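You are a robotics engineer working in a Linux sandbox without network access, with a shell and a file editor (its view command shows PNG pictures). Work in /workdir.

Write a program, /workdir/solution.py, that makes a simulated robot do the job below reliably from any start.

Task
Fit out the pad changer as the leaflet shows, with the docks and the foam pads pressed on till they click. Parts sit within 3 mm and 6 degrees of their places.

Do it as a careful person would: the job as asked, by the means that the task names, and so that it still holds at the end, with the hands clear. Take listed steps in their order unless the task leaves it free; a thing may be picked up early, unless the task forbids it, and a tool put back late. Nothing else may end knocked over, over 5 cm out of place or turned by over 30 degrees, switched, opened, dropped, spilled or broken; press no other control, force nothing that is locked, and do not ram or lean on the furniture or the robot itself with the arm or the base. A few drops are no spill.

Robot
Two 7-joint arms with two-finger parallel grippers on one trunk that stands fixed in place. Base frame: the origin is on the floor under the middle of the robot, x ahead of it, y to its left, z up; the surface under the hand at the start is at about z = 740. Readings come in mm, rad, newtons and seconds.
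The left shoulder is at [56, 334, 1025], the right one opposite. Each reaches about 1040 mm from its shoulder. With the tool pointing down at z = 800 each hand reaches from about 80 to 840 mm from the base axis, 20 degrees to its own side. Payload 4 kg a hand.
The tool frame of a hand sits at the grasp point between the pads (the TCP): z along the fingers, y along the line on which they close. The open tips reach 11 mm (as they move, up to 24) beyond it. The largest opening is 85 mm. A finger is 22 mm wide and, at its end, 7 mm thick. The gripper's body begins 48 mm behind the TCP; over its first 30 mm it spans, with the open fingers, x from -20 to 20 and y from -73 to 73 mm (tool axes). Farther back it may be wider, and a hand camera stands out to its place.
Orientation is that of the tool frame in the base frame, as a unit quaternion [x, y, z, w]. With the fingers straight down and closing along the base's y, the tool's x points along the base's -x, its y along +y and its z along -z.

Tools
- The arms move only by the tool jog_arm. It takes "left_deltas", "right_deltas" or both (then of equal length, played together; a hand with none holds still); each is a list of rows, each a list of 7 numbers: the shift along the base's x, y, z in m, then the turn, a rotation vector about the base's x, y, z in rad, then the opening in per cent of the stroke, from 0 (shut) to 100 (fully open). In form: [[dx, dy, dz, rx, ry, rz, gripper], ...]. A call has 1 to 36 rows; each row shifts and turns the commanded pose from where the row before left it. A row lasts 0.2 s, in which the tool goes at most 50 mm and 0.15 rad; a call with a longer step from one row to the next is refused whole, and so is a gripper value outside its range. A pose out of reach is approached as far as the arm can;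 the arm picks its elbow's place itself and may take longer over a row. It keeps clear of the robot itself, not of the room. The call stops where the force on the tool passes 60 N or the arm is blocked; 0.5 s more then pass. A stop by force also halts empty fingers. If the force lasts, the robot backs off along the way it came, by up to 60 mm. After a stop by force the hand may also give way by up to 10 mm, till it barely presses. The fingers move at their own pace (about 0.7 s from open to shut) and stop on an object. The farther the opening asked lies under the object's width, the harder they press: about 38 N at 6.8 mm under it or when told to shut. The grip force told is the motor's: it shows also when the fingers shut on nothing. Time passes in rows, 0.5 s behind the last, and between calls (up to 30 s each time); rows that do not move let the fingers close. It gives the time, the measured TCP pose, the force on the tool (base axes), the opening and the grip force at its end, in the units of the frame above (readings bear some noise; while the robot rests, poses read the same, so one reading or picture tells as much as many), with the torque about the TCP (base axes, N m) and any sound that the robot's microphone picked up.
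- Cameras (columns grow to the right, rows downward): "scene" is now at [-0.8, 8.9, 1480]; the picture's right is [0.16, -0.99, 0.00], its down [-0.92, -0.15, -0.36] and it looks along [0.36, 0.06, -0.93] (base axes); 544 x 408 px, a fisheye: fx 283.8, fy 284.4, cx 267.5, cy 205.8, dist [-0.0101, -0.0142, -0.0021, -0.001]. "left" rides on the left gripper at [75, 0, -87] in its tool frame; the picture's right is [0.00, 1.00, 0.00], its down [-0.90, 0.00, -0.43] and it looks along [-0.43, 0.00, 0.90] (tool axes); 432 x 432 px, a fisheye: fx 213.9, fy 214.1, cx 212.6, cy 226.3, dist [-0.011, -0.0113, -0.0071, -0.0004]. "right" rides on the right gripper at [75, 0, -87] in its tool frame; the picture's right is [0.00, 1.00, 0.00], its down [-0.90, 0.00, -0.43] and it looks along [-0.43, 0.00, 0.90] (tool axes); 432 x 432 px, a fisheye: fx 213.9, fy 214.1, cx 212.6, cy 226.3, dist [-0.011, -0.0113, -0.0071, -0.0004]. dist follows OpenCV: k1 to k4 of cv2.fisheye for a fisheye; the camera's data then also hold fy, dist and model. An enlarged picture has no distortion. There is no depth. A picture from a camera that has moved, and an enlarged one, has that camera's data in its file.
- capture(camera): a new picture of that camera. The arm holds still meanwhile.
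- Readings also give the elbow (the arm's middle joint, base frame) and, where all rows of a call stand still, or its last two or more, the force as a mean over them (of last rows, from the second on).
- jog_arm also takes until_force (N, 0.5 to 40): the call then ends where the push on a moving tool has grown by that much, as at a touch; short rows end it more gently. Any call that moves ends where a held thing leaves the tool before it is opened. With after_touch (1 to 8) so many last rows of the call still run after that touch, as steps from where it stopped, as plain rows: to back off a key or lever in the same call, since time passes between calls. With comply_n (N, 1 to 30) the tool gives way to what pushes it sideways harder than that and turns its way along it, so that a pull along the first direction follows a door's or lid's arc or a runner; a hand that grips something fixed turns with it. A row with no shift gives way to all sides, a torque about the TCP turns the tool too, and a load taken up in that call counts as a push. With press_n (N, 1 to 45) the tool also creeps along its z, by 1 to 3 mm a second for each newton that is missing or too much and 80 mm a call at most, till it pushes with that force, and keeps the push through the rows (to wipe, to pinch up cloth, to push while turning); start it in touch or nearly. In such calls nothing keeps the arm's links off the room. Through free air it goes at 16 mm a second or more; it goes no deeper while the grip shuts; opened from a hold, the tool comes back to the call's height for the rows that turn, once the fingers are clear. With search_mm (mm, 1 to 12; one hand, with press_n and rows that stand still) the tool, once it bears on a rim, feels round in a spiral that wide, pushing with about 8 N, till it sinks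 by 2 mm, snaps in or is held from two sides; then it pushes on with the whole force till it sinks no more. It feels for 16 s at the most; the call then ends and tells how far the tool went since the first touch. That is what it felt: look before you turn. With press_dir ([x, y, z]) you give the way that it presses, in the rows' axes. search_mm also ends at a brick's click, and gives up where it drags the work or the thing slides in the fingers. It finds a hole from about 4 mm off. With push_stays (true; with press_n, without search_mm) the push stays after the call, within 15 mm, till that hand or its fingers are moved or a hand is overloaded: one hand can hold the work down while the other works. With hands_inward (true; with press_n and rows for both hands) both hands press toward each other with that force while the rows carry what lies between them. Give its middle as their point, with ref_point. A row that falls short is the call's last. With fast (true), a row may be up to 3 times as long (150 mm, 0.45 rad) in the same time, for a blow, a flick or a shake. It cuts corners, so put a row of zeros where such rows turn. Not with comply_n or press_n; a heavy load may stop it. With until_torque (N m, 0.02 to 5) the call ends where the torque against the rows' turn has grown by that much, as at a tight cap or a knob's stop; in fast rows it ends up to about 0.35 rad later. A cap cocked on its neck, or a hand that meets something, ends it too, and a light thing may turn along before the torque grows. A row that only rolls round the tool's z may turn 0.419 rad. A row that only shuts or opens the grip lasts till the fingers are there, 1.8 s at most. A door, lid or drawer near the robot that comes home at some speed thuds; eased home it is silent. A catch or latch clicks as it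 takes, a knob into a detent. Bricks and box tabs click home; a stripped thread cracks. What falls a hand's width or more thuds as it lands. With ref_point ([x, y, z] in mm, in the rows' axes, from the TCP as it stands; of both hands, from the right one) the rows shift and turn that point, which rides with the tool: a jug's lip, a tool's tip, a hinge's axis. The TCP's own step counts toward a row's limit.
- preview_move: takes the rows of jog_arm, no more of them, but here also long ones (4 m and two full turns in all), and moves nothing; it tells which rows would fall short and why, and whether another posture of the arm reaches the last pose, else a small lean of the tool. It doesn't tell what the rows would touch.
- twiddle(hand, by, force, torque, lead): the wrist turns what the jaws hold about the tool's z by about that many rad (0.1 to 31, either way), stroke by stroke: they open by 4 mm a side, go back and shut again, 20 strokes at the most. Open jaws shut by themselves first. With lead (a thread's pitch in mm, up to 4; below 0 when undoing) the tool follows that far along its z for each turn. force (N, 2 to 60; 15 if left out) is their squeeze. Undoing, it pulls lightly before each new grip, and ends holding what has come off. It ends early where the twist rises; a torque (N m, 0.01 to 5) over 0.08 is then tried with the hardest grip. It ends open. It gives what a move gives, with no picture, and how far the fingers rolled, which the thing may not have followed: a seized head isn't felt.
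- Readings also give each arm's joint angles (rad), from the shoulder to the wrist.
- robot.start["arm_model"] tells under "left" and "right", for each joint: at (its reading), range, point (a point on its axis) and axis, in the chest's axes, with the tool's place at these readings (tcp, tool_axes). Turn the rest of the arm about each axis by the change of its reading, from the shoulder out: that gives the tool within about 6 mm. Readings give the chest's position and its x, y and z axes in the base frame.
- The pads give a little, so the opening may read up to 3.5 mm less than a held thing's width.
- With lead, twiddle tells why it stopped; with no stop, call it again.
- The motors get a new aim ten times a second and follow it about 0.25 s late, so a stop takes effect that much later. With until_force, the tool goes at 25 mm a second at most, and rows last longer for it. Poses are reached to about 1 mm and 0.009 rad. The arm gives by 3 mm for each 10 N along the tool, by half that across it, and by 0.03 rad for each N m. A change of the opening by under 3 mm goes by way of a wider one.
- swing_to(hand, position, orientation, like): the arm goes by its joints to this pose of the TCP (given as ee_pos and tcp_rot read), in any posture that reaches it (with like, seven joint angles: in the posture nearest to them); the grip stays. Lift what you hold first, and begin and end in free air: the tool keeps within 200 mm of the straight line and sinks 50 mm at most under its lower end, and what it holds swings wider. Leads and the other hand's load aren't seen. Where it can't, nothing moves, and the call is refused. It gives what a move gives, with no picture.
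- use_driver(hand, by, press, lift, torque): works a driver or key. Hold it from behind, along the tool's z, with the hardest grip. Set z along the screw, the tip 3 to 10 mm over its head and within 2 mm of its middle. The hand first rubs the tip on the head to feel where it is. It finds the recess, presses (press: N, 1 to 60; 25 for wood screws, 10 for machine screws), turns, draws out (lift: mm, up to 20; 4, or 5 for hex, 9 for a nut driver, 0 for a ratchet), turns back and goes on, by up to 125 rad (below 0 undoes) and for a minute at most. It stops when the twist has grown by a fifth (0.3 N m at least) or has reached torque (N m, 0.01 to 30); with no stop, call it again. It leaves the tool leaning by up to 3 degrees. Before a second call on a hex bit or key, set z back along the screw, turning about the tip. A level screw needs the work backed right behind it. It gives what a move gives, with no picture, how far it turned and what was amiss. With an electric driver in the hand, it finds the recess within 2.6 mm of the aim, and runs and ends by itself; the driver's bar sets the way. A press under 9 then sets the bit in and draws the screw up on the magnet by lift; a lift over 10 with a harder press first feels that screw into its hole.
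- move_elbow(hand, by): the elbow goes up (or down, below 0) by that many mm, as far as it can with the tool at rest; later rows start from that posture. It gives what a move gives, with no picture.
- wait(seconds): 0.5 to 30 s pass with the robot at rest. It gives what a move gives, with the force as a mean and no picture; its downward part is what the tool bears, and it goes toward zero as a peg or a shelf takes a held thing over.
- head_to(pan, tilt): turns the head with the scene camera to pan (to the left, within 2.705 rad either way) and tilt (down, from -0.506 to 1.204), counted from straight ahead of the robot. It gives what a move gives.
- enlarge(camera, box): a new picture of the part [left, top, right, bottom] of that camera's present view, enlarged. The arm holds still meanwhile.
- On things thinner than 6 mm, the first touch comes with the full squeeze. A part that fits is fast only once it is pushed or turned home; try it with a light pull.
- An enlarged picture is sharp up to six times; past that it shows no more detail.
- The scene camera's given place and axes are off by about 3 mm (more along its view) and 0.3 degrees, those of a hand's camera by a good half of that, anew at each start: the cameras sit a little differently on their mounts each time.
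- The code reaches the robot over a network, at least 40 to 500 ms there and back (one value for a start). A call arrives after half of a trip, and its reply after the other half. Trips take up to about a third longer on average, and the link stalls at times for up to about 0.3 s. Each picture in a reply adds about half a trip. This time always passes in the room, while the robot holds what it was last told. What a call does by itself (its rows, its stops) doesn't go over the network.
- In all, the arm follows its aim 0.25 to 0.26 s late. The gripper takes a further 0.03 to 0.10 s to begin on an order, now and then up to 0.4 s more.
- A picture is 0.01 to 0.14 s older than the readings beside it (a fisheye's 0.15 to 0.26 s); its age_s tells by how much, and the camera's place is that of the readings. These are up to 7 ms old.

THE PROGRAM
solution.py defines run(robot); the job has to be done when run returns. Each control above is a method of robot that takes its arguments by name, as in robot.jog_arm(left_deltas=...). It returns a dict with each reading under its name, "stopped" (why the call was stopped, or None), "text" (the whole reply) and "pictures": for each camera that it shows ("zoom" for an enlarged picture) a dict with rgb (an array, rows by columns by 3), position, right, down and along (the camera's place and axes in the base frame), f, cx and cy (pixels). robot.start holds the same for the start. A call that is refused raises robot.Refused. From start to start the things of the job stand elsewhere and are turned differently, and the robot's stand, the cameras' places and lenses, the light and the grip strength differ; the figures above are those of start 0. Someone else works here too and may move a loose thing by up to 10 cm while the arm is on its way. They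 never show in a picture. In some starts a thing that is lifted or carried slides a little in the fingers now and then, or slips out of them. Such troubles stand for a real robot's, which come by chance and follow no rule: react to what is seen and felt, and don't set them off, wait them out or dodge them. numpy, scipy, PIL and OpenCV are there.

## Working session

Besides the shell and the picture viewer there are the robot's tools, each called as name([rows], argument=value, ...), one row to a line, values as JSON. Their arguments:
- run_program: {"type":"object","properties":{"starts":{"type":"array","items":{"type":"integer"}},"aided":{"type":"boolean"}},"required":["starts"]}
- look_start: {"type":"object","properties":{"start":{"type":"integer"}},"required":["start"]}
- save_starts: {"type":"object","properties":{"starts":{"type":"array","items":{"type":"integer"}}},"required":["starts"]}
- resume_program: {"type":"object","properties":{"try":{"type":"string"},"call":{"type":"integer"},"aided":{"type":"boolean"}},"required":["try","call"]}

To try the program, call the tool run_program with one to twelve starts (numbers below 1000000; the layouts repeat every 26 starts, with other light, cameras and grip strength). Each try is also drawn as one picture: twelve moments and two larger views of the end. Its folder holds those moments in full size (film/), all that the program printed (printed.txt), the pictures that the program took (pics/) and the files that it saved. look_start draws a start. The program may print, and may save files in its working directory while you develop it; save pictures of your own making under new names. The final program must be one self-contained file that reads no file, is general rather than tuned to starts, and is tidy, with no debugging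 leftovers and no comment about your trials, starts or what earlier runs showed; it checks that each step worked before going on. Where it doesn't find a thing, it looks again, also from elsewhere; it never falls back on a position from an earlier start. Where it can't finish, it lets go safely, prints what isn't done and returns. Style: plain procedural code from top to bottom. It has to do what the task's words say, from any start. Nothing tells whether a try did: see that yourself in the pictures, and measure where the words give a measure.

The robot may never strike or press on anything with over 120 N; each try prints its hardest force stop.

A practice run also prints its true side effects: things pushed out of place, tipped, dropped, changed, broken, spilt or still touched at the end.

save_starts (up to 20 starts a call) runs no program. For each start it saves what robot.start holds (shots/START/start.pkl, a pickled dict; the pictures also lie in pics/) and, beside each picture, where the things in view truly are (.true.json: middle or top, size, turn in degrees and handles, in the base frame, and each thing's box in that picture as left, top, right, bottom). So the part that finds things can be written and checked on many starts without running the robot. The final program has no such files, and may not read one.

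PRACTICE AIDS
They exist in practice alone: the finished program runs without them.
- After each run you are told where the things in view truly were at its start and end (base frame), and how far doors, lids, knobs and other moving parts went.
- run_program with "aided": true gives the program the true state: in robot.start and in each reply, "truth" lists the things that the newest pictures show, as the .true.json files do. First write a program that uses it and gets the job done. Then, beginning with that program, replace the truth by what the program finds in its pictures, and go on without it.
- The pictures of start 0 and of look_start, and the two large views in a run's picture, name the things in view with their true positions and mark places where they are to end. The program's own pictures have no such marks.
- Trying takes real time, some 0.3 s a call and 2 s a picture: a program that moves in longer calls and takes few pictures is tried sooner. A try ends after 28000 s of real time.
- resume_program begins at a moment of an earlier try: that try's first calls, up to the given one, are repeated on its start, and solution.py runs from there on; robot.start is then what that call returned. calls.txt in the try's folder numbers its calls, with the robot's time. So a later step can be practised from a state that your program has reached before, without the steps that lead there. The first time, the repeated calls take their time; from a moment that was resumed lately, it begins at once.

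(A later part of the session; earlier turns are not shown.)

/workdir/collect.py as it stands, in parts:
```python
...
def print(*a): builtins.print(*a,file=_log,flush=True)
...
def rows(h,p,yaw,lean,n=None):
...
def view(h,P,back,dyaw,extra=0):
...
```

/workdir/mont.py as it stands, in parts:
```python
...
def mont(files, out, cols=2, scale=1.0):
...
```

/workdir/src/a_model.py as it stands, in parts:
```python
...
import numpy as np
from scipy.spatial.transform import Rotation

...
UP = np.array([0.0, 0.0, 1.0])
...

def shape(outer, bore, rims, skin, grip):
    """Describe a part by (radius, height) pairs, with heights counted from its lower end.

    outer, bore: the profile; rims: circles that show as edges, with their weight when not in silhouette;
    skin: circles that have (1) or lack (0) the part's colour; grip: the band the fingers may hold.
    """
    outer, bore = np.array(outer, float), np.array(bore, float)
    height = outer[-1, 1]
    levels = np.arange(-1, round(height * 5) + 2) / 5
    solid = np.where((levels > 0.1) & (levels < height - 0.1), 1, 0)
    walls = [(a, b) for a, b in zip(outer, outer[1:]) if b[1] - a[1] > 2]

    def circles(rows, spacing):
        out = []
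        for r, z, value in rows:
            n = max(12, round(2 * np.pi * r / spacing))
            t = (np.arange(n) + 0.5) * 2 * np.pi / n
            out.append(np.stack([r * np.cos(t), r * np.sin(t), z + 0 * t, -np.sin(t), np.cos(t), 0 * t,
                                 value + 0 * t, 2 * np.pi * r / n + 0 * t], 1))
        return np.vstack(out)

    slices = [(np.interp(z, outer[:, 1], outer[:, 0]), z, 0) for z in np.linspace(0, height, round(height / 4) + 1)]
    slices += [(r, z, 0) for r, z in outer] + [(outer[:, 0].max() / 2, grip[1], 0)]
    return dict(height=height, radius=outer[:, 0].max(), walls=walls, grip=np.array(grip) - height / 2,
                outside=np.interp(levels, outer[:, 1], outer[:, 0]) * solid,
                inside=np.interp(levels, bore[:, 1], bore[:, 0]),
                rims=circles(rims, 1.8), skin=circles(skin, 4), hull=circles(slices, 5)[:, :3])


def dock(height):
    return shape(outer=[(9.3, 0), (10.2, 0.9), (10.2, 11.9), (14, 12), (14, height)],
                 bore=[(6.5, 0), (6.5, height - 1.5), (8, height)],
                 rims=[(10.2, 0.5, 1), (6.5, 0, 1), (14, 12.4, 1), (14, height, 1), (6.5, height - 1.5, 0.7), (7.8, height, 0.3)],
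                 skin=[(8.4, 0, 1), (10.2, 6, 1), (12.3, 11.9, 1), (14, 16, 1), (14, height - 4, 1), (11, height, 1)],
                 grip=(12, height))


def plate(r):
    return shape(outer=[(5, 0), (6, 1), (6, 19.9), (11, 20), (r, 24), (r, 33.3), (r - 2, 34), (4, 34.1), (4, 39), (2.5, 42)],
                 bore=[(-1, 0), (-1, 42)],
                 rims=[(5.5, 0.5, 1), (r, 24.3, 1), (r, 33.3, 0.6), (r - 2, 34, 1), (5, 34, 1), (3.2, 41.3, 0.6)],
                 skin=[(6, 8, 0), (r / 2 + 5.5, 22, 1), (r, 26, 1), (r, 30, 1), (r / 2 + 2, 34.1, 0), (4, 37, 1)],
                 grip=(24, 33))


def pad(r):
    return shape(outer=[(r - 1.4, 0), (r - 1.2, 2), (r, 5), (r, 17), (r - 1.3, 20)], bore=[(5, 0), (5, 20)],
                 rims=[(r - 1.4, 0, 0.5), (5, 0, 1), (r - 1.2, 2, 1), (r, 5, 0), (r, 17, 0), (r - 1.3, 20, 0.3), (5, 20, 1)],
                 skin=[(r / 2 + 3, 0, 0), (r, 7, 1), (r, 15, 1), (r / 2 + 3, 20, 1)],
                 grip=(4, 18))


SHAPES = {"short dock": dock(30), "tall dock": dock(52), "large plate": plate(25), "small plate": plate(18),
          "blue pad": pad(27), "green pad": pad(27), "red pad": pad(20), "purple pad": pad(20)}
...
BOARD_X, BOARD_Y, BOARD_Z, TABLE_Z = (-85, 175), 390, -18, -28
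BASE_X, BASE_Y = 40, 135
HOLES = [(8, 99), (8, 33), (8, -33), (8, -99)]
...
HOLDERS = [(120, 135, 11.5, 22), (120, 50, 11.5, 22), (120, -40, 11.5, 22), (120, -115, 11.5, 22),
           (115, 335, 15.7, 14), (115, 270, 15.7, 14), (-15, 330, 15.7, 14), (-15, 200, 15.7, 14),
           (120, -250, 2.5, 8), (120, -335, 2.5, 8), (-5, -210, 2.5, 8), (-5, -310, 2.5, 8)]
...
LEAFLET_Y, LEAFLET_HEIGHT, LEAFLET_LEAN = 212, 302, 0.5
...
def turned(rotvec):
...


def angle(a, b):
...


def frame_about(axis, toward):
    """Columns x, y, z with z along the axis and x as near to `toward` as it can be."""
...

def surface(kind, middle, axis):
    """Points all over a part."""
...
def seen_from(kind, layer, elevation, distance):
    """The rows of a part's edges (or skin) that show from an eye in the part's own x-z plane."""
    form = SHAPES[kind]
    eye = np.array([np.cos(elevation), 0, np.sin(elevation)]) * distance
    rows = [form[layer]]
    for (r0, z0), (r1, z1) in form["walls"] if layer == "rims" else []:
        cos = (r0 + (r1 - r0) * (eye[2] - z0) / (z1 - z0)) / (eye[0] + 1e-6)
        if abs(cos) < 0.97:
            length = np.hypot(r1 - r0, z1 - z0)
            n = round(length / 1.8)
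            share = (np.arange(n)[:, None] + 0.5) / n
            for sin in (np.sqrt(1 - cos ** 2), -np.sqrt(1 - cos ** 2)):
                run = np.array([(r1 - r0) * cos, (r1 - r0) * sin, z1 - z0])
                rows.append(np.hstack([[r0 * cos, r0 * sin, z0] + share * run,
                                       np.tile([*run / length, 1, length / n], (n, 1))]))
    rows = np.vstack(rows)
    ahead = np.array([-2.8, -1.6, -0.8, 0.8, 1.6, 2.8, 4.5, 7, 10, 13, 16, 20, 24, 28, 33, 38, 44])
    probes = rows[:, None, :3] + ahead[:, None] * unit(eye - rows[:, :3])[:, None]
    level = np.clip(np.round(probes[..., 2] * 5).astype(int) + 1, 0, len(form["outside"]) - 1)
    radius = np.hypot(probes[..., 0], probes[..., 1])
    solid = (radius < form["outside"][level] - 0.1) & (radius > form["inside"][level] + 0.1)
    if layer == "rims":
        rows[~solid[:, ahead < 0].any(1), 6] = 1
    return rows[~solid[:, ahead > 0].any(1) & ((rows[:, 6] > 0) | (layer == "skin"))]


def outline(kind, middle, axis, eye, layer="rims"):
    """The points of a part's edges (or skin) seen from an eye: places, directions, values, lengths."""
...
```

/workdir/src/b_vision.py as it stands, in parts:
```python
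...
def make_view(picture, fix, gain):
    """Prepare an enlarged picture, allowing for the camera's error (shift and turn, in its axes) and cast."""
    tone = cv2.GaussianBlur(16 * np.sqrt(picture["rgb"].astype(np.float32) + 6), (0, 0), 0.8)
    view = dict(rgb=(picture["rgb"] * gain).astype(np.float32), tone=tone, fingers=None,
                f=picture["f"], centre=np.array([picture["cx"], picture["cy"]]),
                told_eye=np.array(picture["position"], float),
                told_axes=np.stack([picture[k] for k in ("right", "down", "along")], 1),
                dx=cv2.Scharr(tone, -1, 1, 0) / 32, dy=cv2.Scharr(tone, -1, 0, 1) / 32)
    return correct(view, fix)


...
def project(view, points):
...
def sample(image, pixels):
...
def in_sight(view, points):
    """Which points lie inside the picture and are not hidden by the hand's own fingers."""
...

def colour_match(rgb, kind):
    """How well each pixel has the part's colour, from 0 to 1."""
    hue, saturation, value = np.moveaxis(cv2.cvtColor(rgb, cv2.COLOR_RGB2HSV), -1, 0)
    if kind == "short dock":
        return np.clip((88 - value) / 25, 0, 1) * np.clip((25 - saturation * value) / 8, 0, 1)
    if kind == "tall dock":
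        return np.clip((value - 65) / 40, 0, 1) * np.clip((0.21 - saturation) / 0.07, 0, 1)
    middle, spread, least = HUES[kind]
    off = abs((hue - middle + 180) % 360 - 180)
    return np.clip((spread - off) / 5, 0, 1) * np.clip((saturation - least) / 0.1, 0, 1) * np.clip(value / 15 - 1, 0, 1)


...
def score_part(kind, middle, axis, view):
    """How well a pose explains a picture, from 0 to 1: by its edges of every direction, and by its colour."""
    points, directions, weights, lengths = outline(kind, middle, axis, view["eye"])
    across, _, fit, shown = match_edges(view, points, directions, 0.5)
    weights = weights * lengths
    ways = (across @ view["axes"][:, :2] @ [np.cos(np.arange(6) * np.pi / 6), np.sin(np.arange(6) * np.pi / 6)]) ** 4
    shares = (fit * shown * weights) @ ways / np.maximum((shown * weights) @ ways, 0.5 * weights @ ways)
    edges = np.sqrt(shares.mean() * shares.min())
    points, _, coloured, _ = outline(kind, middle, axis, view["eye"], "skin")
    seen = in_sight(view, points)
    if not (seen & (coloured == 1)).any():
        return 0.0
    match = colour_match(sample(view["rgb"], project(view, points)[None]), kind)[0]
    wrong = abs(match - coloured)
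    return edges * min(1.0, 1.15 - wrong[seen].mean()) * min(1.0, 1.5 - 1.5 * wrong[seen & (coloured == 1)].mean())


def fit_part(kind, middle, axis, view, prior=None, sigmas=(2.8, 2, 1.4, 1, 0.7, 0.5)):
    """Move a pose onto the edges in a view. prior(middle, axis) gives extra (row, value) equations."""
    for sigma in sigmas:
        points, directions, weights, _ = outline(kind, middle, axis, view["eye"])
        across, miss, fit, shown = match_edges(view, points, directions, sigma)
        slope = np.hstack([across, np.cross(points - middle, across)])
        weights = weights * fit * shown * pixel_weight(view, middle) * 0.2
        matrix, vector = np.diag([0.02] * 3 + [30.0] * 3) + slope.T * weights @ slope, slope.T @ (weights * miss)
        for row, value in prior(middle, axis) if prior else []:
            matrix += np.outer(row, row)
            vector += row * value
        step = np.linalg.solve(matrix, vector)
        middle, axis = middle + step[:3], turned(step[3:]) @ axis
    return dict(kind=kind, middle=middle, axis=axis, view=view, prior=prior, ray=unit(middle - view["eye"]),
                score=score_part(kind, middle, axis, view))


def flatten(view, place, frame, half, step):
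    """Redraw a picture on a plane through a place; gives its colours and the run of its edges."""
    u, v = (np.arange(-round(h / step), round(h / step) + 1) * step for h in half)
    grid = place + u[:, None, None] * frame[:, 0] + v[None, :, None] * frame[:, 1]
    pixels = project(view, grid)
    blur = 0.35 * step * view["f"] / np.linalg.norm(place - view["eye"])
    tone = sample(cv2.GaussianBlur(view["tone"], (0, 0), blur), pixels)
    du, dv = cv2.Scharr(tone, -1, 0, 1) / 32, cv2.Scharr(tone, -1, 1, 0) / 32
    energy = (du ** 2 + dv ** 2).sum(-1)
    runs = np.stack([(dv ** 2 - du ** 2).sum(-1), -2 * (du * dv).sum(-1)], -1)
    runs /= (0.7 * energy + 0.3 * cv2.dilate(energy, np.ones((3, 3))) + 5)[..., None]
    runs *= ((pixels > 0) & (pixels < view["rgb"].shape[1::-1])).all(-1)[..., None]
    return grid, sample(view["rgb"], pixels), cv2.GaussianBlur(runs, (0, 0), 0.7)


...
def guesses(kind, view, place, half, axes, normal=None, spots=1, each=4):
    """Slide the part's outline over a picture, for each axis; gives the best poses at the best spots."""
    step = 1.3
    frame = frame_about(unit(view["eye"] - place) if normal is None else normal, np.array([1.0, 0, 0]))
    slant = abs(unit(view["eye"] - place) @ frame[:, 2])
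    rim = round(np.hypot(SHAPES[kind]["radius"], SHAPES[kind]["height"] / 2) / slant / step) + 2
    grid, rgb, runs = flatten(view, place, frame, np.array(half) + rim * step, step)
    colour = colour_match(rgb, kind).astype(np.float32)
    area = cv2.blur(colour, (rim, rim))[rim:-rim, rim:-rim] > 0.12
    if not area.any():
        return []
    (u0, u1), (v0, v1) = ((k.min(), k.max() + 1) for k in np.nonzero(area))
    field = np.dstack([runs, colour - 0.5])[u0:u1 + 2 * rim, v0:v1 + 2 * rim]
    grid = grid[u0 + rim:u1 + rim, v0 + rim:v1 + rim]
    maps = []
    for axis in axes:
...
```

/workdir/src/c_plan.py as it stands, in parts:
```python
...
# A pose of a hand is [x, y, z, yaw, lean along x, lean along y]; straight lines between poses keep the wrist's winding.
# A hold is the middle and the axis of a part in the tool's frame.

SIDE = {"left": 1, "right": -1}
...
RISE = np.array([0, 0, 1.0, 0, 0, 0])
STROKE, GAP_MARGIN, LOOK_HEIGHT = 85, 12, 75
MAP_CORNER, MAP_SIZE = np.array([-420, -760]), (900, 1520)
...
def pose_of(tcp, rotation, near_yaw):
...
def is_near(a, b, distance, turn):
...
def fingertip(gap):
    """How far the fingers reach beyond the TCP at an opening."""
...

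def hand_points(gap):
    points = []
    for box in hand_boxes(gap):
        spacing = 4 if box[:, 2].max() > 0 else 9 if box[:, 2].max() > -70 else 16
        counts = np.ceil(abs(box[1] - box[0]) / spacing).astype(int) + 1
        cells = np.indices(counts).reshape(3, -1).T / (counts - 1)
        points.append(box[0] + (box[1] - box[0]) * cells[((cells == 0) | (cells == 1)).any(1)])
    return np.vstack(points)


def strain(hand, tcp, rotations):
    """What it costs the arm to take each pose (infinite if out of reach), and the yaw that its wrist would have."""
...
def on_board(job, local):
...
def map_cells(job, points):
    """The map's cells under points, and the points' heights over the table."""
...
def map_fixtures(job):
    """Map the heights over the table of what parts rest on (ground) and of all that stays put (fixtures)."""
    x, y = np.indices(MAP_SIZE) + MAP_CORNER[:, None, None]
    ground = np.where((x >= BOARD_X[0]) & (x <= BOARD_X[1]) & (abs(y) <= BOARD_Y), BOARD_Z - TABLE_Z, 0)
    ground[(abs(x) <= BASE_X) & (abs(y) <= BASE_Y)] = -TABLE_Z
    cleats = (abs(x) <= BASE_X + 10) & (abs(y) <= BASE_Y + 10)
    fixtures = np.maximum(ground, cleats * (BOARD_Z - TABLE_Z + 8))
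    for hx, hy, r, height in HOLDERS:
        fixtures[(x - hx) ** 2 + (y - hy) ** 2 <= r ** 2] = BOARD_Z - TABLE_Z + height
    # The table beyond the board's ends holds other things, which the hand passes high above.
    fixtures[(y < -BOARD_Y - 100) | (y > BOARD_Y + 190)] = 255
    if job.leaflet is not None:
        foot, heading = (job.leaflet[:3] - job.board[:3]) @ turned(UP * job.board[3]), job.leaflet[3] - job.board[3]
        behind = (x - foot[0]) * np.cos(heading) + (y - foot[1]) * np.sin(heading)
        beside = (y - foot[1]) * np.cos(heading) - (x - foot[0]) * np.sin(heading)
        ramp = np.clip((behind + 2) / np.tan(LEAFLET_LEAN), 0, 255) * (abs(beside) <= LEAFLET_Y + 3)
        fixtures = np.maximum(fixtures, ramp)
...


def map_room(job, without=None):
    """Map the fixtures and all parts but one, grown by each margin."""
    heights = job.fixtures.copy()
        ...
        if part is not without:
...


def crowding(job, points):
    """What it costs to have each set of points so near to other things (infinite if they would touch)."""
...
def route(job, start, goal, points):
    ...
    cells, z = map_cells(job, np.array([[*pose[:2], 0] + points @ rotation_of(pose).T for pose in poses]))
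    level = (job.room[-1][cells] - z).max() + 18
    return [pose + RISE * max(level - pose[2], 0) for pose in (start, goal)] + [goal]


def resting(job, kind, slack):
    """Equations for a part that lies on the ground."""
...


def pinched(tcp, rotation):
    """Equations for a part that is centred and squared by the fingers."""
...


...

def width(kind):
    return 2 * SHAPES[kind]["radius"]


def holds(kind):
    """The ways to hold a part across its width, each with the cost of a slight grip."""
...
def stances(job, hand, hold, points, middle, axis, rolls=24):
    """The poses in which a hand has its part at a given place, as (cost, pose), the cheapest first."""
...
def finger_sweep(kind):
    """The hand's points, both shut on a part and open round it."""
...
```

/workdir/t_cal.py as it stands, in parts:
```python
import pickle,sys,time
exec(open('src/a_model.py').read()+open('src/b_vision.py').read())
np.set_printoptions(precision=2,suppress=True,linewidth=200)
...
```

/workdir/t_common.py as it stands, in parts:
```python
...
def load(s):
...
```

View /workdir/v/m.png

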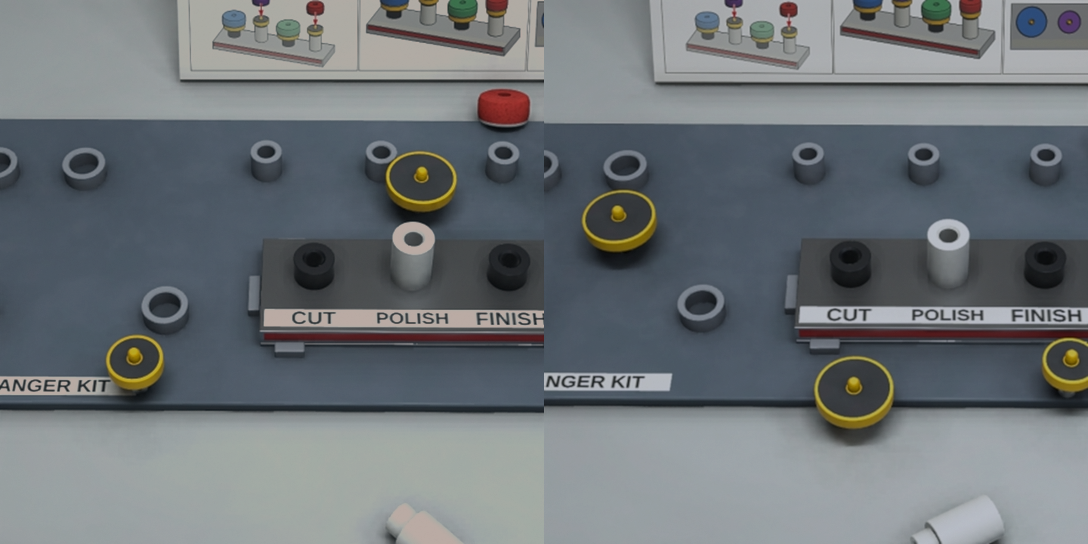

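```bash
cd /workdir; cat > t_x.py <<'E'
from t_common import *
D,_=load(2);job=pickle.load(open('data/job2.pkl','rb'));print(job.leaflet,job.board)
ims=[]
for t,h,pics in D['parts']:
    if t['tilt']>40:
        print(t)
        for p in pics: ims.append(p['rgb'][...,::-1])
mont(ims,'v/m.png',4,.75)
for part in job.loose:
    if angle(part['axis'],UP)>40:
        map_room(job,part);pts=finger_sweep(part['kind']);out=[]
        for hand in SIDE:
            for hold,price in holds(part['kind']):
                for c,pose in stances(job,hand,hold,pts,part['middle'],part['axis'])[:1]: out.append((round(c+price,1),hand,round(np.degrees(np.arctan2(hold[1][0],-hold[1][2]))),pose))
        print(part['kind'],len(out));[print(o) for o in sorted(out,key=lambda o:o[0])[:5]]
E
python3 t_x.py; for s in 0 1 2 3 4 5 6 7 8 9 10 11 12; do python3 truth.py $s | awk '/base/{print "base",$4,$5} /tilt [1-9]/' | grep -v -E 'leaflet|board' | cut -c1-50,75-105 | tr -s ' ' | tr '\n' ';'; echo; done
```

```text
[820.12   2.05 739.99  -0.02] [590.27   4.95 767.98  -0.  ]
{'name': 'large backing plate', 'centre': [793.0, 188.0, 757.0], 'size': [50.0, 50.0, 42.0], 'yaw': -113.0, 'tilt': 51, 'foot_top_z': [721.0, 792.0]}
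{'name': 'short dock', 'centre': [823.0, 415.0, 755.0], 'size': [28.0, 28.0, 30.0], 'yaw': 120.0, 'tilt': 180, 'foot_top_z': [740.0, 770.0]}
large plate 0
short dock 2
(np.float64(11.4), 'left', -168, array([819.43, 413.67, 766.68,   3.67,   0.19,   0.11]))
(np.float64(12.5), 'left', 168, array([819.43, 413.67, 766.68,   0.52,   0.19,   0.11]))
 blue spot pad [792.0, -334.0, 755.0]65.0 tilt 11 [739.0, 771.0];base [590.0, 55.0,; purple spot pad [779.0, -194.0, 756.0]98.0 tilt 19 [739.0, 773.0]; small backing plate [786.0, 245.0, 754.0] 141.0 tilt 63 [723.0, 785.0];
 blue spot pad [784.0, -307.0, 756.0]135.0 tilt 13 [737.0, 774.0];base [590.0, -45.0,; red spot pad [773.0, -399.0, 757.0]18.0 tilt 25 [738.0, 777.0]; tall dock [761.0, 375.0, 754.0] 80.0 tilt 90 [737.0, 770.0];
 blue spot pad [490.0, -169.0, 756.0]153.0 tilt 14 [738.0, 775.0]; large backing plate [793.0, 188.0, 757.0] 113.0 tilt 51 [721.0, 792.0];base [590.0, 5.0,; short dock [823.0, 415.0, 755.0] 20.0 tilt 180 [740.0, 770.0];
 blue spot pad [703.0, -509.0, 755.0]-147.0 tilt 12 [738.0, 773.0]; green spot pad [486.0, -294.0, 756.0]-113.0 tilt 13 [738.0, 774.0];base [590.0, -95.0,; red spot pad [771.0, -141.0, 758.0]169.0 tilt 28 [738.0, 778.0]; tall dock [792.0, 209.0, 754.0] 04.0 tilt 90 [737.0, 770.0];
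base [640.0, -45.0,;
 blue spot pad [770.0, -198.0, 759.0]95.0 tilt 21 [739.0, 779.0];base [590.0, 5.0,; purple spot pad [568.0, -391.0, 758.0]-160.0 tilt 28 [737.0, 779.0]; red spot pad [495.0, -330.0, 757.0]92.0 tilt 22 [740.0, 774.0]; small backing plate [483.0, -128.0, 754.0]-79.0 tilt 63 [723.0, 785.0];
base [590.0, -95.0,; purple spot pad [614.0, -501.0, 755.0]-121.0 tilt 17 [738.0, 773.0]; red spot pad [770.0, -482.0, 758.0]113.0 tilt 29 [736.0, 780.0]; short dock [473.0, 283.0, 754.0] 6.0 tilt 69 [733.0, 775.0]; small backing plate [678.0, 3.0, 768.0] [3.0 tilt 90 [742.0, 793.0];
 blue spot pad [777.0, -155.0, 757.0]142.0 tilt 16 [737.0, 777.0]; green spot pad [707.0, -312.0, 755.0]-22.0 tilt 11 [738.0, 772.0];base [590.0, 105.0,;
base [590.0, 55.0,; red spot pad [775.0, -248.0, 757.0]106.0 tilt 23 [738.0, 776.0]; short dock [697.0, 483.0, 754.0] 178.0 tilt 90 [737.0, 770.0]; small backing plate [484.0, -280.0, 754.0]-160.0 tilt 63 [726.0, 782.0]; tall dock [447.0, 391.0, 754.0] 96.0 tilt 90 [734.0, 773.0];
base [590.0, -95.0,; red spot pad [636.0, -496.0, 756.0]-55.0 tilt 21 [737.0, 776.0]; tall dock [794.0, -14.0, 754.0] 89.0 tilt 90 [734.0, 773.0];
 green spot pad [757.0, -305.0, 756.0]-104.0 tilt 13 [739.0, 773.0];base [590.0, 105.0,; short dock [453.0, 67.0, 754.0] [8.0 tilt 90 [737.0, 770.0];
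 green spot pad [595.0, -400.0, 756.0]72.0 tilt 15 [738.0, 775.0];base [590.0, 5.0,;
 blue spot pad [783.0, -196.0, 756.0]-78.0 tilt 14 [739.0, 773.0];base [590.0, 105.0,; purple spot pad [657.0, -299.0, 756.0]123.0 tilt 18 [738.0, 774.0];
```

View /workdir/v/m.png

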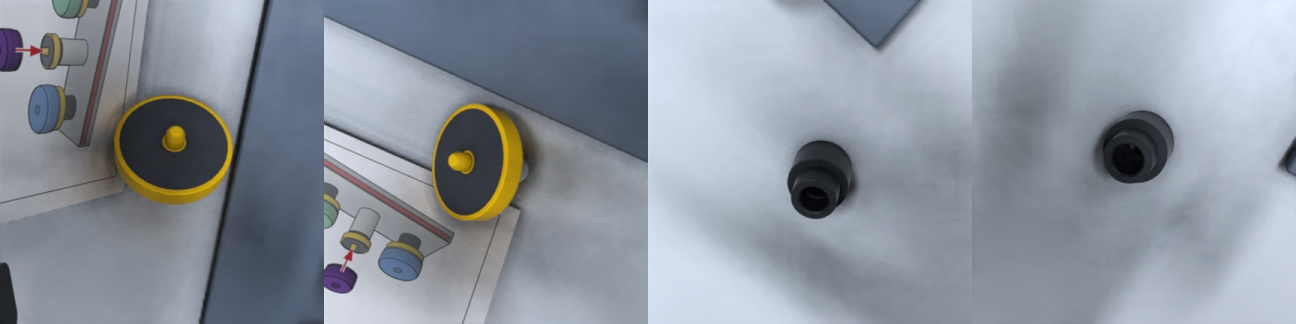

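```bash
cd /workdir; head -30 runs/012_start10/cmd.txt; cat runs/012_*/cmd.txt | awk '{print $9,$10,$11}' | python3 -c "
import sys,numpy as np
E=np.loadtxt(sys.stdin);print(len(E),E.mean(0),E.std(0),[np.corrcoef(E[1:,i],E[:-1,i])[0,1] for i in range(3)])"; grep -h -B3 -A3 press_n runs/012_*/log.txt | cut -c1-260 | head -40
```

```text
left 0 270.1 339.8 1150.2 1.5 0.0 0.0 0.1 -0.2 0.2
right 0 269.7 -340.0 1150.2 -1.5 -0.0 0.0 -0.3 0.0 0.2
left 15 562.7 69.9 908.8 0.2 0.21 0.24 -0.03 0.14 -1.6
left 18 610.0 145.2 912.5 1.59 -0.12 -0.27 -1.07 0.02 -0.35
left 18 528.7 133.3 899.2 3.1 0.46 -0.19 0.12 0.69 -0.73
left 18 270.6 340.8 1150.4 1.5 -0.0 -0.0 0.72 1.49 -0.33
right 21 533.3 116.1 906.6 0.08 0.38 -0.07 -0.14 0.62 0.18
right 18 594.7 53.3 908.3 -1.31 -0.04 0.35 -0.37 1.46 0.21
right 17 535.4 58.3 900.1 -2.82 0.39 0.32 0.95 0.32 0.76
right 19 270.6 -339.3 1150.5 -1.5 -0.0 0.0 1.55 1.02 1.26
left 15 669.6 481.7 863.5 1.83 0.01 0.01 -0.08 1.19 -1.78
left 4 669.0 482.3 864.0 1.84 0.02 -0.02 0.05 0.55 -1.41
left 19 671.0 484.2 789.4 1.84 0.02 -0.02 1.08 1.5 -0.65
left 1 671.1 484.4 790.0 1.84 0.02 -0.03 1.18 1.7 -0.05
left 19 598.3 204.7 821.0 1.83 0.0 0.0 1.73 2.31 -0.92
left 4 598.1 204.2 814.9 1.83 0.0 -0.01 1.43 2.5 -0.64
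right 23 431.6 66.2 844.9 0.04 0.54 0.02 0.66 1.02 1.05
right 5 439.3 65.6 845.4 0.04 0.33 0.01 1.97 0.22 1.56
right 19 437.0 67.9 769.9 0.04 0.33 0.01 0.97 1.72 1.58
right 1 437.2 67.5 770.2 0.04 0.33 0.01 1.17 1.32 1.88
right 31 597.0 54.9 814.0 -1.57 0.0 1.26 0.35 2.03 2.02
right 4 597.3 55.0 805.1 -1.57 0.0 1.25 -0.07 2.42 1.69
right 4 598.3 54.9 804.8 -1.57 0.0 1.25 0.5 2.64 1.39
right 4 597.1 53.9 804.8 -1.57 -0.0 1.25 -0.13 1.85 1.39
right 4 597.7 55.3 804.6 -1.57 0.0 1.25 -0.2 2.48 1.19
right 0 270.5 -339.8 1149.8 -1.5 -0.0 -0.0 0.5 0.2 -0.2
left 0 270.0 340.1 1149.8 1.5 0.0 0.0 0.0 0.1 -0.2
left 13 566.3 486.0 862.5 1.83 -0.01 -0.01 0.55 -0.11 0.8
left 4 563.5 484.9 861.9 1.83 0.0 0.0 1.03 -0.82 1.0
left 19 562.0 485.6 786.5 1.83 0.0 0.0 -0.21 -0.9 0.8
161 [ 0.22826087 -0.15440994 -0.35304348] [1.06109785 1.147362   1.47655384] [np.float64(0.6070427613310784), np.float64(0.7757918072982956), np.float64(0.2749945955317046)]
  41  104.9     jog l 4  [598.1  204.2  814.9    1.83   0.    -0.01] F [ 0.  0. -0.] gap 27.7 
  41  104.9 bring < (0.9s) True
  42  106.3     jog l 8 {'until_force': 6} [598.5  205.   806.4    1.83   0.    -0.01] F [-1.  1.  0.] gap 27.7 stopped in row 4 (left hand): .. lies on the row's line, as far along as the tool got
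  43  108.9     jog l 5 {'press_n': 12} [597.2  206.   796.2    1.83   0.01  -0.02] F [ 0.  0. -0.] gap 27.7 stopped in row 5 (left hand): it sank and bears again, or is held from two sides; the commanded pose is now the measured one heard: snap
  43  108.9 push_home < (0.0s) (np.True_, 'off', array([-0.93,  1.96, -1.43]), 'click', True)
  44  109.9     jog l 1  [597.1  206.   796.     1.83   0.01  -0.02] F [0. 0. 0.] gap 40.2 
  45  111.7     jog l 6  [596.2  206.2  871.2    1.83   0.01  -0.02] F [-0. -0.  0.] gap 40.2 
--
 295  609.6     jog l 4  [595.4   17.9  858.     1.84   0.18  -0.65] F [-0. -0. -0.] gap 40.0 
 295  609.6 bring < (2.1s) True
 296  610.8     jog l 7 {'until_force': 6} [596.    18.   857.5    1.84   0.18  -0.65] F [ 1. -0.  1.] gap 40.0 stopped in row 3 (left hand): .. lies on the row's line, as far along as the tool got
 297  616.6     jog l 5 {'press_n': 12} [592.9   19.3  851.3    1.84   0.18  -0.64] F [1. 0. 2.] gap 40.0 stopped in row 5 (left hand): it sank and bears again, or is held from two sides; the commanded pose is now the measured one
 298  618.2     jog l 7 {'until_force': 20} [593.8   18.4  848.4    1.83   0.19  -0.65] F [0. 1. 3.] gap 40.0 stopped in row 5 (left hand): .. lies on the row's line, as far along as the tool got heard: snap
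 298  618.2 push_home < (0.0s) (np.True_, 'off', array([-1.48,  1.02,  2.05]), 'click', True)
 299  619.2     jog l 1  [593.6   18.7  847.7    1.83   0.18  -0.65] F [-0. -0.  0.] gap 51.8 
--
  63  149.9     jog l 4  [646.6  -76.3  816.5    2.62   0.18  -0.11] F [ 0. -1.  0.] gap 27.8 
  63  149.9 bring < (0.9s) True
  64  151.5     jog l 8 {'until_force': 6} [646.4  -76.4  810.     2.62   0.18  -0.11] F [ 0.  0. -1.] gap 27.8 stopped in row 4 (left hand): .. lies on the row's line, as far along as the tool got
  65  155.5     jog l 5 {'press_n': 12} [644.7  -75.8  798.9    2.62   0.19  -0.11] F [1. 1. 1.] gap 27.8 stopped in row 5 (left hand): it sank and bears again, or is held from two sides; the commanded pose is now the measured one heard: snap
  65  155.5 push_home < (0.0s) (np.True_, 'off', array([-1.43,  0.32, -0.86]), 'click', True)
  66  156.6     jog l 1  [644.6  -75.8  798.7    2.62   0.19  -0.11] F [ 0. -0.  1.] gap 40.2 
  67  158.6     jog l 6  [644.7  -76.4  874.     2.62   0.19  -0.11] F [-0. -0.  0.] gap 40.2 
--
  83  193.1     jog l 4  [597.8  -59.9  818.3    1.83   0.06  -0.2 ] F [-0. -1. -0.] gap 27.7 
  83  193.1 bring < (1.0s) True
  84  194.6     jog l 8 {'until_force': 6} [597.8  -59.8  810.6    1.83   0.06  -0.2 ] F [-1.  1. -0.] gap 27.7 stopped in row 4 (left hand): .. lies on the row's line, as far along as the tool got
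  85  198.1     jog l 5 {'press_n': 12} [597.4  -59.6  800.8    1.83   0.06  -0.2 ] F [0. 0. 0.] gap 27.7 stopped in row 5 (left hand): it sank and bears again, or is held from two sides; the commanded pose is now the measured one heard: snap
  85  198.1 push_home < (0.0s) (np.True_, 'off', array([ 0.04,  0.2 , -0.13]), 'click', True)
  86  199.2     jog l 1  [597.3  -59.6  800.7    1.83   0.06  -0.2 ] F [ 0. -0.  0.] gap 40.5 
  87  201.1     jog l 6  [596.6  -59.8  874.9    1.83   0.06  -0.2 ] F [ 0. -0.  0.] gap 40.5 
--
 194  448.2     jog r 4  [597.6  -65.1  854.5   -1.83   0.11   0.4 ] F [-0.  0.  0.] gap 36.2 
 194  448.2 bring < (0.7s) True
 195  449.7     jog r 10 {'until_force': 6} [597.4  -64.6  847.1   -1.83   0.11   0.4 ] F [-1. -0.  3.] gap 36.2 stopped in row 4 (right hand): .. lies on the row's line, as far along as the tool got
 196  453.0     jog r 5 {'press_n': 12} [596.4  -65.2  828.8   -1.84   0.1    0.39] F [-1. -0.  1.] gap 35.8 stopped in row 5 (right hand): it sank and bears again, or is held from two sides; the commanded pose is now the measured one
 196  453.0 push_home < (0.0s) (np.True_, 'off', array([-1.09, -0.33,  0.64]), 'click', False)
 197  454.1     jog r 1  [596.4  -65.1  828.8   -1.83   0.1    0.39] F [-1. -0. -0.] gap 48.0 
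 198  456.0     jog r 6  [597.7  -66.1  904.    -1.83   0.1    0.39] F [ 1. -0. -0.] gap 48.0 
```

```bash
cd /workdir; python3 - <<'E'
p='src/a_model.py';s=open(p).read()
s=s.replace("def shape(outer, bore, rims, skin, grip):","def shape(outer, bore, rims, skin, grip, pinch):")
s=s.replace("""grip: the band the fingers may hold.
""","""grip: the band the fingers may hold;
    pinch: the heights of two faces to pinch, and how near to the axis the fingertips go for that.
""")
s=s.replace("grip=np.array(grip) - height / 2,\n","grip=np.array(grip) - height / 2, pinch=pinch,\n")
s=s.replace("grip=(12, height))","grip=(12, height), pinch=(0, height, -6))")
s=s.replace("grip=(24, 33))","grip=(24, 33), pinch=(21, 34, r - 10))")
s=s.replace("grip=(4, 18))","grip=(4, 18), pinch=(0, 20, r - 18))")
s=s.replace("(5, 0, 1), (r - 1.2, 2, 1), (r, 5, 0), (r, 17, 0), (r - 1.3, 20, 0.3), (5, 20, 1)]","(5, 0, 1.5), (r - 1.2, 2, 1), (r, 5, 0), (r, 17, 0), (r - 1.3, 20, 0.3), (5, 20, 3)]")
s=s.replace("        rows[~solid[:, ahead < 0].any(1), 6] = 1\n","        rows[:, 6] = np.maximum(rows[:, 6], ~solid[:, ahead < 0].any(1))\n")
open(p,'w').write(s)

p='src/b_vision.py';s=open(p).read()
s=s.replace('''                dx=cv2.Scharr(tone, -1, 1, 0) / 32, dy=cv2.Scharr(tone, -1, 0, 1) / 32)
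''','''                dx=cv2.Scharr(tone, -1, 1, 0) / 32, dy=cv2.Scharr(tone, -1, 0, 1) / 32)
    view["busy"] = cv2.dilate(np.sqrt((view["dx"] ** 2 + view["dy"] ** 2).sum(-1)), np.ones((3, 3)))
''')
s=s.replace('''def colour_match(rgb, kind):
    """How well each pixel has the part's colour, from 0 to 1."""''','''def colour_match(view, pixels, kind):
    """How well each pixel has the part's colour, from 0 to 1."""''')
s=s.replace("np.moveaxis(cv2.cvtColor(rgb, cv2.COLOR_RGB2HSV), -1, 0)",'np.moveaxis(cv2.cvtColor(sample(view["rgb"], pixels), cv2.COLOR_RGB2HSV), -1, 0)')
s=s.replace('''        return np.clip((value - 65) / 40, 0, 1) * np''','''        darkest = 25 if view["fingers"] else 65  # White looks grey in the hand's shadow.
        return np.clip((value / darkest - 1) / 0.6, 0, 1) * np''')
old=s[s.index('    points, _, coloured, _ = outline(kind, middle, axis, view["eye"], "skin")\n    seen'):s.index('def fit_part')]
new='''    skin, _, coloured, _ = outline(kind, middle, axis, view["eye"], "skin")
    seen = in_sight(view, skin)
    if not (seen & (coloured == 1)).any():
        return 0.0
    pixels = project(view, skin)
    wrong = abs(colour_match(view, pixels[None], kind)[0] - coloured)
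    scale = view["f"] / np.linalg.norm(middle - view["eye"])
    inner = seen & (cdist(pixels, project(view, points)).min(1) > 1.2 * scale + 3)
    clutter = np.clip(sample(view["busy"], pixels[None])[0, inner] / 6 - 1, 0, 1).sum() / (inner.sum() + 3)
    return (edges * min(1.0, 1.15 - wrong[seen].mean()) * min(1.0, 1.5 - 1.5 * wrong[seen & (coloured == 1)].mean())
            * np.clip(1.1 - 1.5 * clutter, 0.2, 1))


'''
s=s.replace(old,new)
s=s.replace("by its edges of every direction, and by its colour.","by edges of every direction, colour and a plain skin.")
s=s.replace("gives its colours and the run of its edges.","gives its points, their pixels and the run of its edges.")
s=s.replace('return grid, sample(view["rgb"], pixels), cv2','return grid, pixels, cv2')
s=s.replace("grid, rgb, runs = flatten","grid, pixels, runs = flatten").replace("colour_match(rgb, kind).astype","colour_match(view, pixels, kind).astype")
open(p,'w').write(s)
p='src/a_model.py';s=open(p).read()
s=s.replace("from scipy.spatial.transform","from scipy.spatial.distance import cdist\nfrom scipy.spatial.transform")
open(p,'w').write(s)

p='src/c_plan.py';s=open(p).read()
s=s.replace("# A hold is the middle and the axis of a part in the tool's frame.","# A hold gives a part's middle and axis in the tool's frame, its span between the fingers and the gap to take it with.")
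s=s.replace("STROKE, GAP_MARGIN, LOOK_HEIGHT = 85, 12, 75","STROKE, LOOK_HEIGHT, TALLEST_PART = 85, 75, 62")
s=s.replace("def hand_points(gap):","@lru_cache(maxsize=100)\ndef hand_points(gap):")
s=s.replace('''    """Map the heights over the table of what parts rest on (ground) and of all that stays put (fixtures)."""''',
'''    """Map the heights over the table of what parts rest on (ground), cannot be in (solid), and of all that stays put."""''')
old=s[s.index('    cleats = '):s.index('def map_room')]
new='''    solid = ground
    if job.leaflet is not None:
        foot, heading = (job.leaflet[:3] - job.board[:3]) @ turned(UP * job.board[3]), job.leaflet[3] - job.board[3]
        behind = (x - foot[0]) * np.cos(heading) + (y - foot[1]) * np.sin(heading)
        beside = (y - foot[1]) * np.cos(heading) - (x - foot[0]) * np.sin(heading)
        solid = np.maximum(solid, np.clip((behind + 2) / np.tan(LEAFLET_LEAN), 0, 255) * (abs(beside) <= LEAFLET_Y + 3))
    cleats = (abs(x) <= BASE_X + 10) & (abs(y) <= BASE_Y + 10)
    fixtures = np.maximum(solid, cleats * (BOARD_Z - TABLE_Z + 8))
    for hx, hy, r, height in HOLDERS:
        fixtures[(x - hx) ** 2 + (y - hy) ** 2 <= r ** 2] = BOARD_Z - TABLE_Z + height
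    # The table beyond the board's ends holds other things, which the hand passes high above.
    fixtures[(y < -BOARD_Y - 100) | (y > BOARD_Y + 190)] = 255
    job.ground, job.solid, job.fixtures = (heights.astype(np.uint8) for heights in (ground, solid, fixtures))


'''
s=s.replace(old,new)
s=s.replace('''    level = (job.room[-1][cells] - z).max() + 18
''','''    unseen = TALLEST_PART - 10 if np.linalg.norm((goal - start)[:2]) > 40 else 0  # A part may have been moved.
    level = (np.maximum(job.room[-1][cells], unseen) - z).max() + 18
''')
old=s[s.index('def resting('):s.index('def pinched')]
new='''def over_hole(job, place):
    return min(np.linalg.norm((place - on_board(job, [*hole, 0]))[:2]) for hole in HOLES) < 24


def resting(job, kind, slack):
    """Equations for a part that lies on the ground, unless it is at one of the base's holes."""
    def prior(middle, axis):
        cells, z = map_cells(job, surface(kind, middle, axis))
        return [] if over_hole(job, middle) else [(RISE / slack, np.clip((job.ground[cells] - z).max(), -6, 6) / slack)]
    return prior


def buried(job, kind, middle, axis):
    """The share of a part that a pose would put inside the table, the board, the base or the leaflet."""
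    cells, z = map_cells(job, surface(kind, middle, axis))
    return np.mean(job.solid[cells] > z + (16 if over_hole(job, middle) else 5))


'''
s=s.replace(old,new)
s=s[:s.index('def width(kind)')]+'''def new_hold(kind, middle, axis, span, spare, price):
    return SimpleNamespace(kind=kind, middle=middle, axis=axis, span=span, gap=span + spare, price=price)


def side_holds(kind, spare):
    """The ways to hold a part across its width, each with the cost of a slight grip or of a poor view."""
    (low, high), span = SHAPES[kind]["grip"], 2 * SHAPES[kind]["radius"]
    band, tip = np.arange(low + 0.5, high), fingertip(span)
    spots = [(low + high) / 2] + [high - inset for inset in (4, 10) if high - inset > (low + high) / 2 + 3]
    found = []
    for slant in np.radians(np.arange(-168, 181, 12)):
        axis = np.array([np.sin(slant), 0, -np.cos(slant)])
        for spot in spots:
            for depth in (5, 8, 13):
                middle = UP * (tip - depth) - axis * spot
                x, _, z = (middle + band[:, None] * axis).T
                gripped = ((abs(x) < 10) & (z < tip - 1.5)).sum()
                price = (0.25 * max(min(len(band), 18) - gripped, 0) + 0.12 * (13 - depth) + 0.3 * (12 - spare)
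                         + 1.5 * ("pad" in kind and 0.3 < slant < 1))
                if gripped >= 7:
                    found.append(new_hold(kind, middle, axis, span, spare, price))
    return found


def end_holds(kind):
    """The ways to pinch a part along its axis, which only serve to move it out of a tight spot."""
    low, high, inset = SHAPES[kind]["pinch"]
    middle = np.array([0, (SHAPES[kind]["height"] - low - high) / 2, fingertip(high - low) + inset])
    return [new_hold(kind, middle * [1, end, 1], np.array([0, end, 0]), high - low, 12, 4) for end in (1, -1)]


def load_points(hold):
    return np.vstack([hand_points(hold.span), surface(hold.kind, hold.middle, hold.axis)])


def stances(job, hand, hold, place, rolls=24):
    """The poses in which a hand has its part at a place (middle and axis), as (cost, pose), the cheapest first."""
    toward = UP if abs(place["axis"][2]) < 0.99 else on_board(job, [1, 0, 0]) - job.board[:3]
    spins = turned(np.outer(np.arange(rolls) * 2 * np.pi / rolls, UP))
    rotations = frame_about(place["axis"], toward) @ spins @ frame_about(hold.axis, np.cross([0, 1, 0], hold.axis) + UP / 99).T
    tcps = place["middle"] - rotations @ hold.middle
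    cost, yaws = strain(hand, tcps, rotations)
    cost += (rotations[:, 2, 1] / 0.25) ** 2
    open_ones = np.nonzero(cost < 25)[0]
    shut = hand_points(hold.span)
    points = np.vstack([hand_points(hold.gap), shut[shut[:, 2] > 5]])
    cost = cost[open_ones] + crowding(job, tcps[open_ones, None] + points @ rotations[open_ones].transpose(0, 2, 1))
    return [(cost[i], pose_of(tcps[k], rotations[k], yaws[k]))
            for i, k in zip(np.argsort(cost), open_ones[np.argsort(cost)]) if cost[i] < np.inf]


def plans(job, part, goals, holds):
    """The ways to pick a part up and bring it to one of the goals, the cheapest first."""
    found = []
    for hand in SIDE:
        here = job.pose[hand]
        near = np.linalg.norm(here[:3] - part["middle"]) < 200
        for hold in holds:
            picks = [(cost + hold.price + (min(4 * abs(pick - here)[3:].sum(), 2) if near else 2)
                      + 4 * sum(is_near(pick, other, 12, 0.35) for other in job.failed), pick)
                     for cost, pick in stances(job, hand, hold, part)[:6]]
            for goal in goals if picks else []:
                found += [dict(cost=cost + more + goal.get("price", 0) + 0.25 * abs(end[3] - pick[3]),
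                               hand=hand, hold=hold, pick=pick, end=end, goal=goal)
                          for more, end in stances(job, hand, hold, goal)[:4] for cost, pick in picks]
    return sorted(found, key=lambda plan: plan["cost"])


def set_downs(job, kind):
    """Poses in which a part can be left on a free patch of the table, in front of the board."""
    patches = [on_board(job, [x, y, TABLE_Z]) for x in (-150, -185) for y in range(-240, 241, 30)]
    ring = np.array([[r * np.cos(t), r * np.sin(t), 4] for r in range(0, 121, 15) for t in np.arange(0, 6.28, 0.2)])

    def drawback(patch):
        cells, _ = map_cells(job, patch + ring)
        taken = np.linalg.norm(ring[job.room[-1][cells] > 12], axis=1)
        return abs(patch[1]) - 6 * taken.min(initial=110)

    patch = min(patches, key=drawback)
    tilts = (1.05, np.pi / 2, 2.7) if "plate" in kind else (np.pi / 2,)
    axes = [np.array([np.sin(t) * np.cos(h), np.sin(t) * np.sin(h), np.cos(t)]) for t in tilts for h in np.arange(8) * np.pi / 4]
    return [dict(kind=kind, middle=patch - UP * surface(kind, np.zeros(3), axis)[:, 2].min(), axis=axis)
            for axis in [UP] + axes + [-UP]]


def priced(job, goals, seat):
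    """The best few of these places to leave a part at, each with the cost of going on from there to its seat."""
    for goal in goals:
        goal["price"] = 30 + 10 * angle(goal["axis"], UP) / 90
    for hand in SIDE:
        for hold in side_holds(seat["kind"], 12):
            for more, _ in stances(job, hand, hold, seat)[:1]:
                for goal in goals:
                    for cost, _ in stances(job, hand, hold, goal)[:1]:
                        goal["price"] = min(goal["price"], cost + more + hold.price + 4)
    return sorted(goals, key=lambda goal: goal["price"])
'''
open(p,'w').write(s)
E
```

```text
(no output)
```

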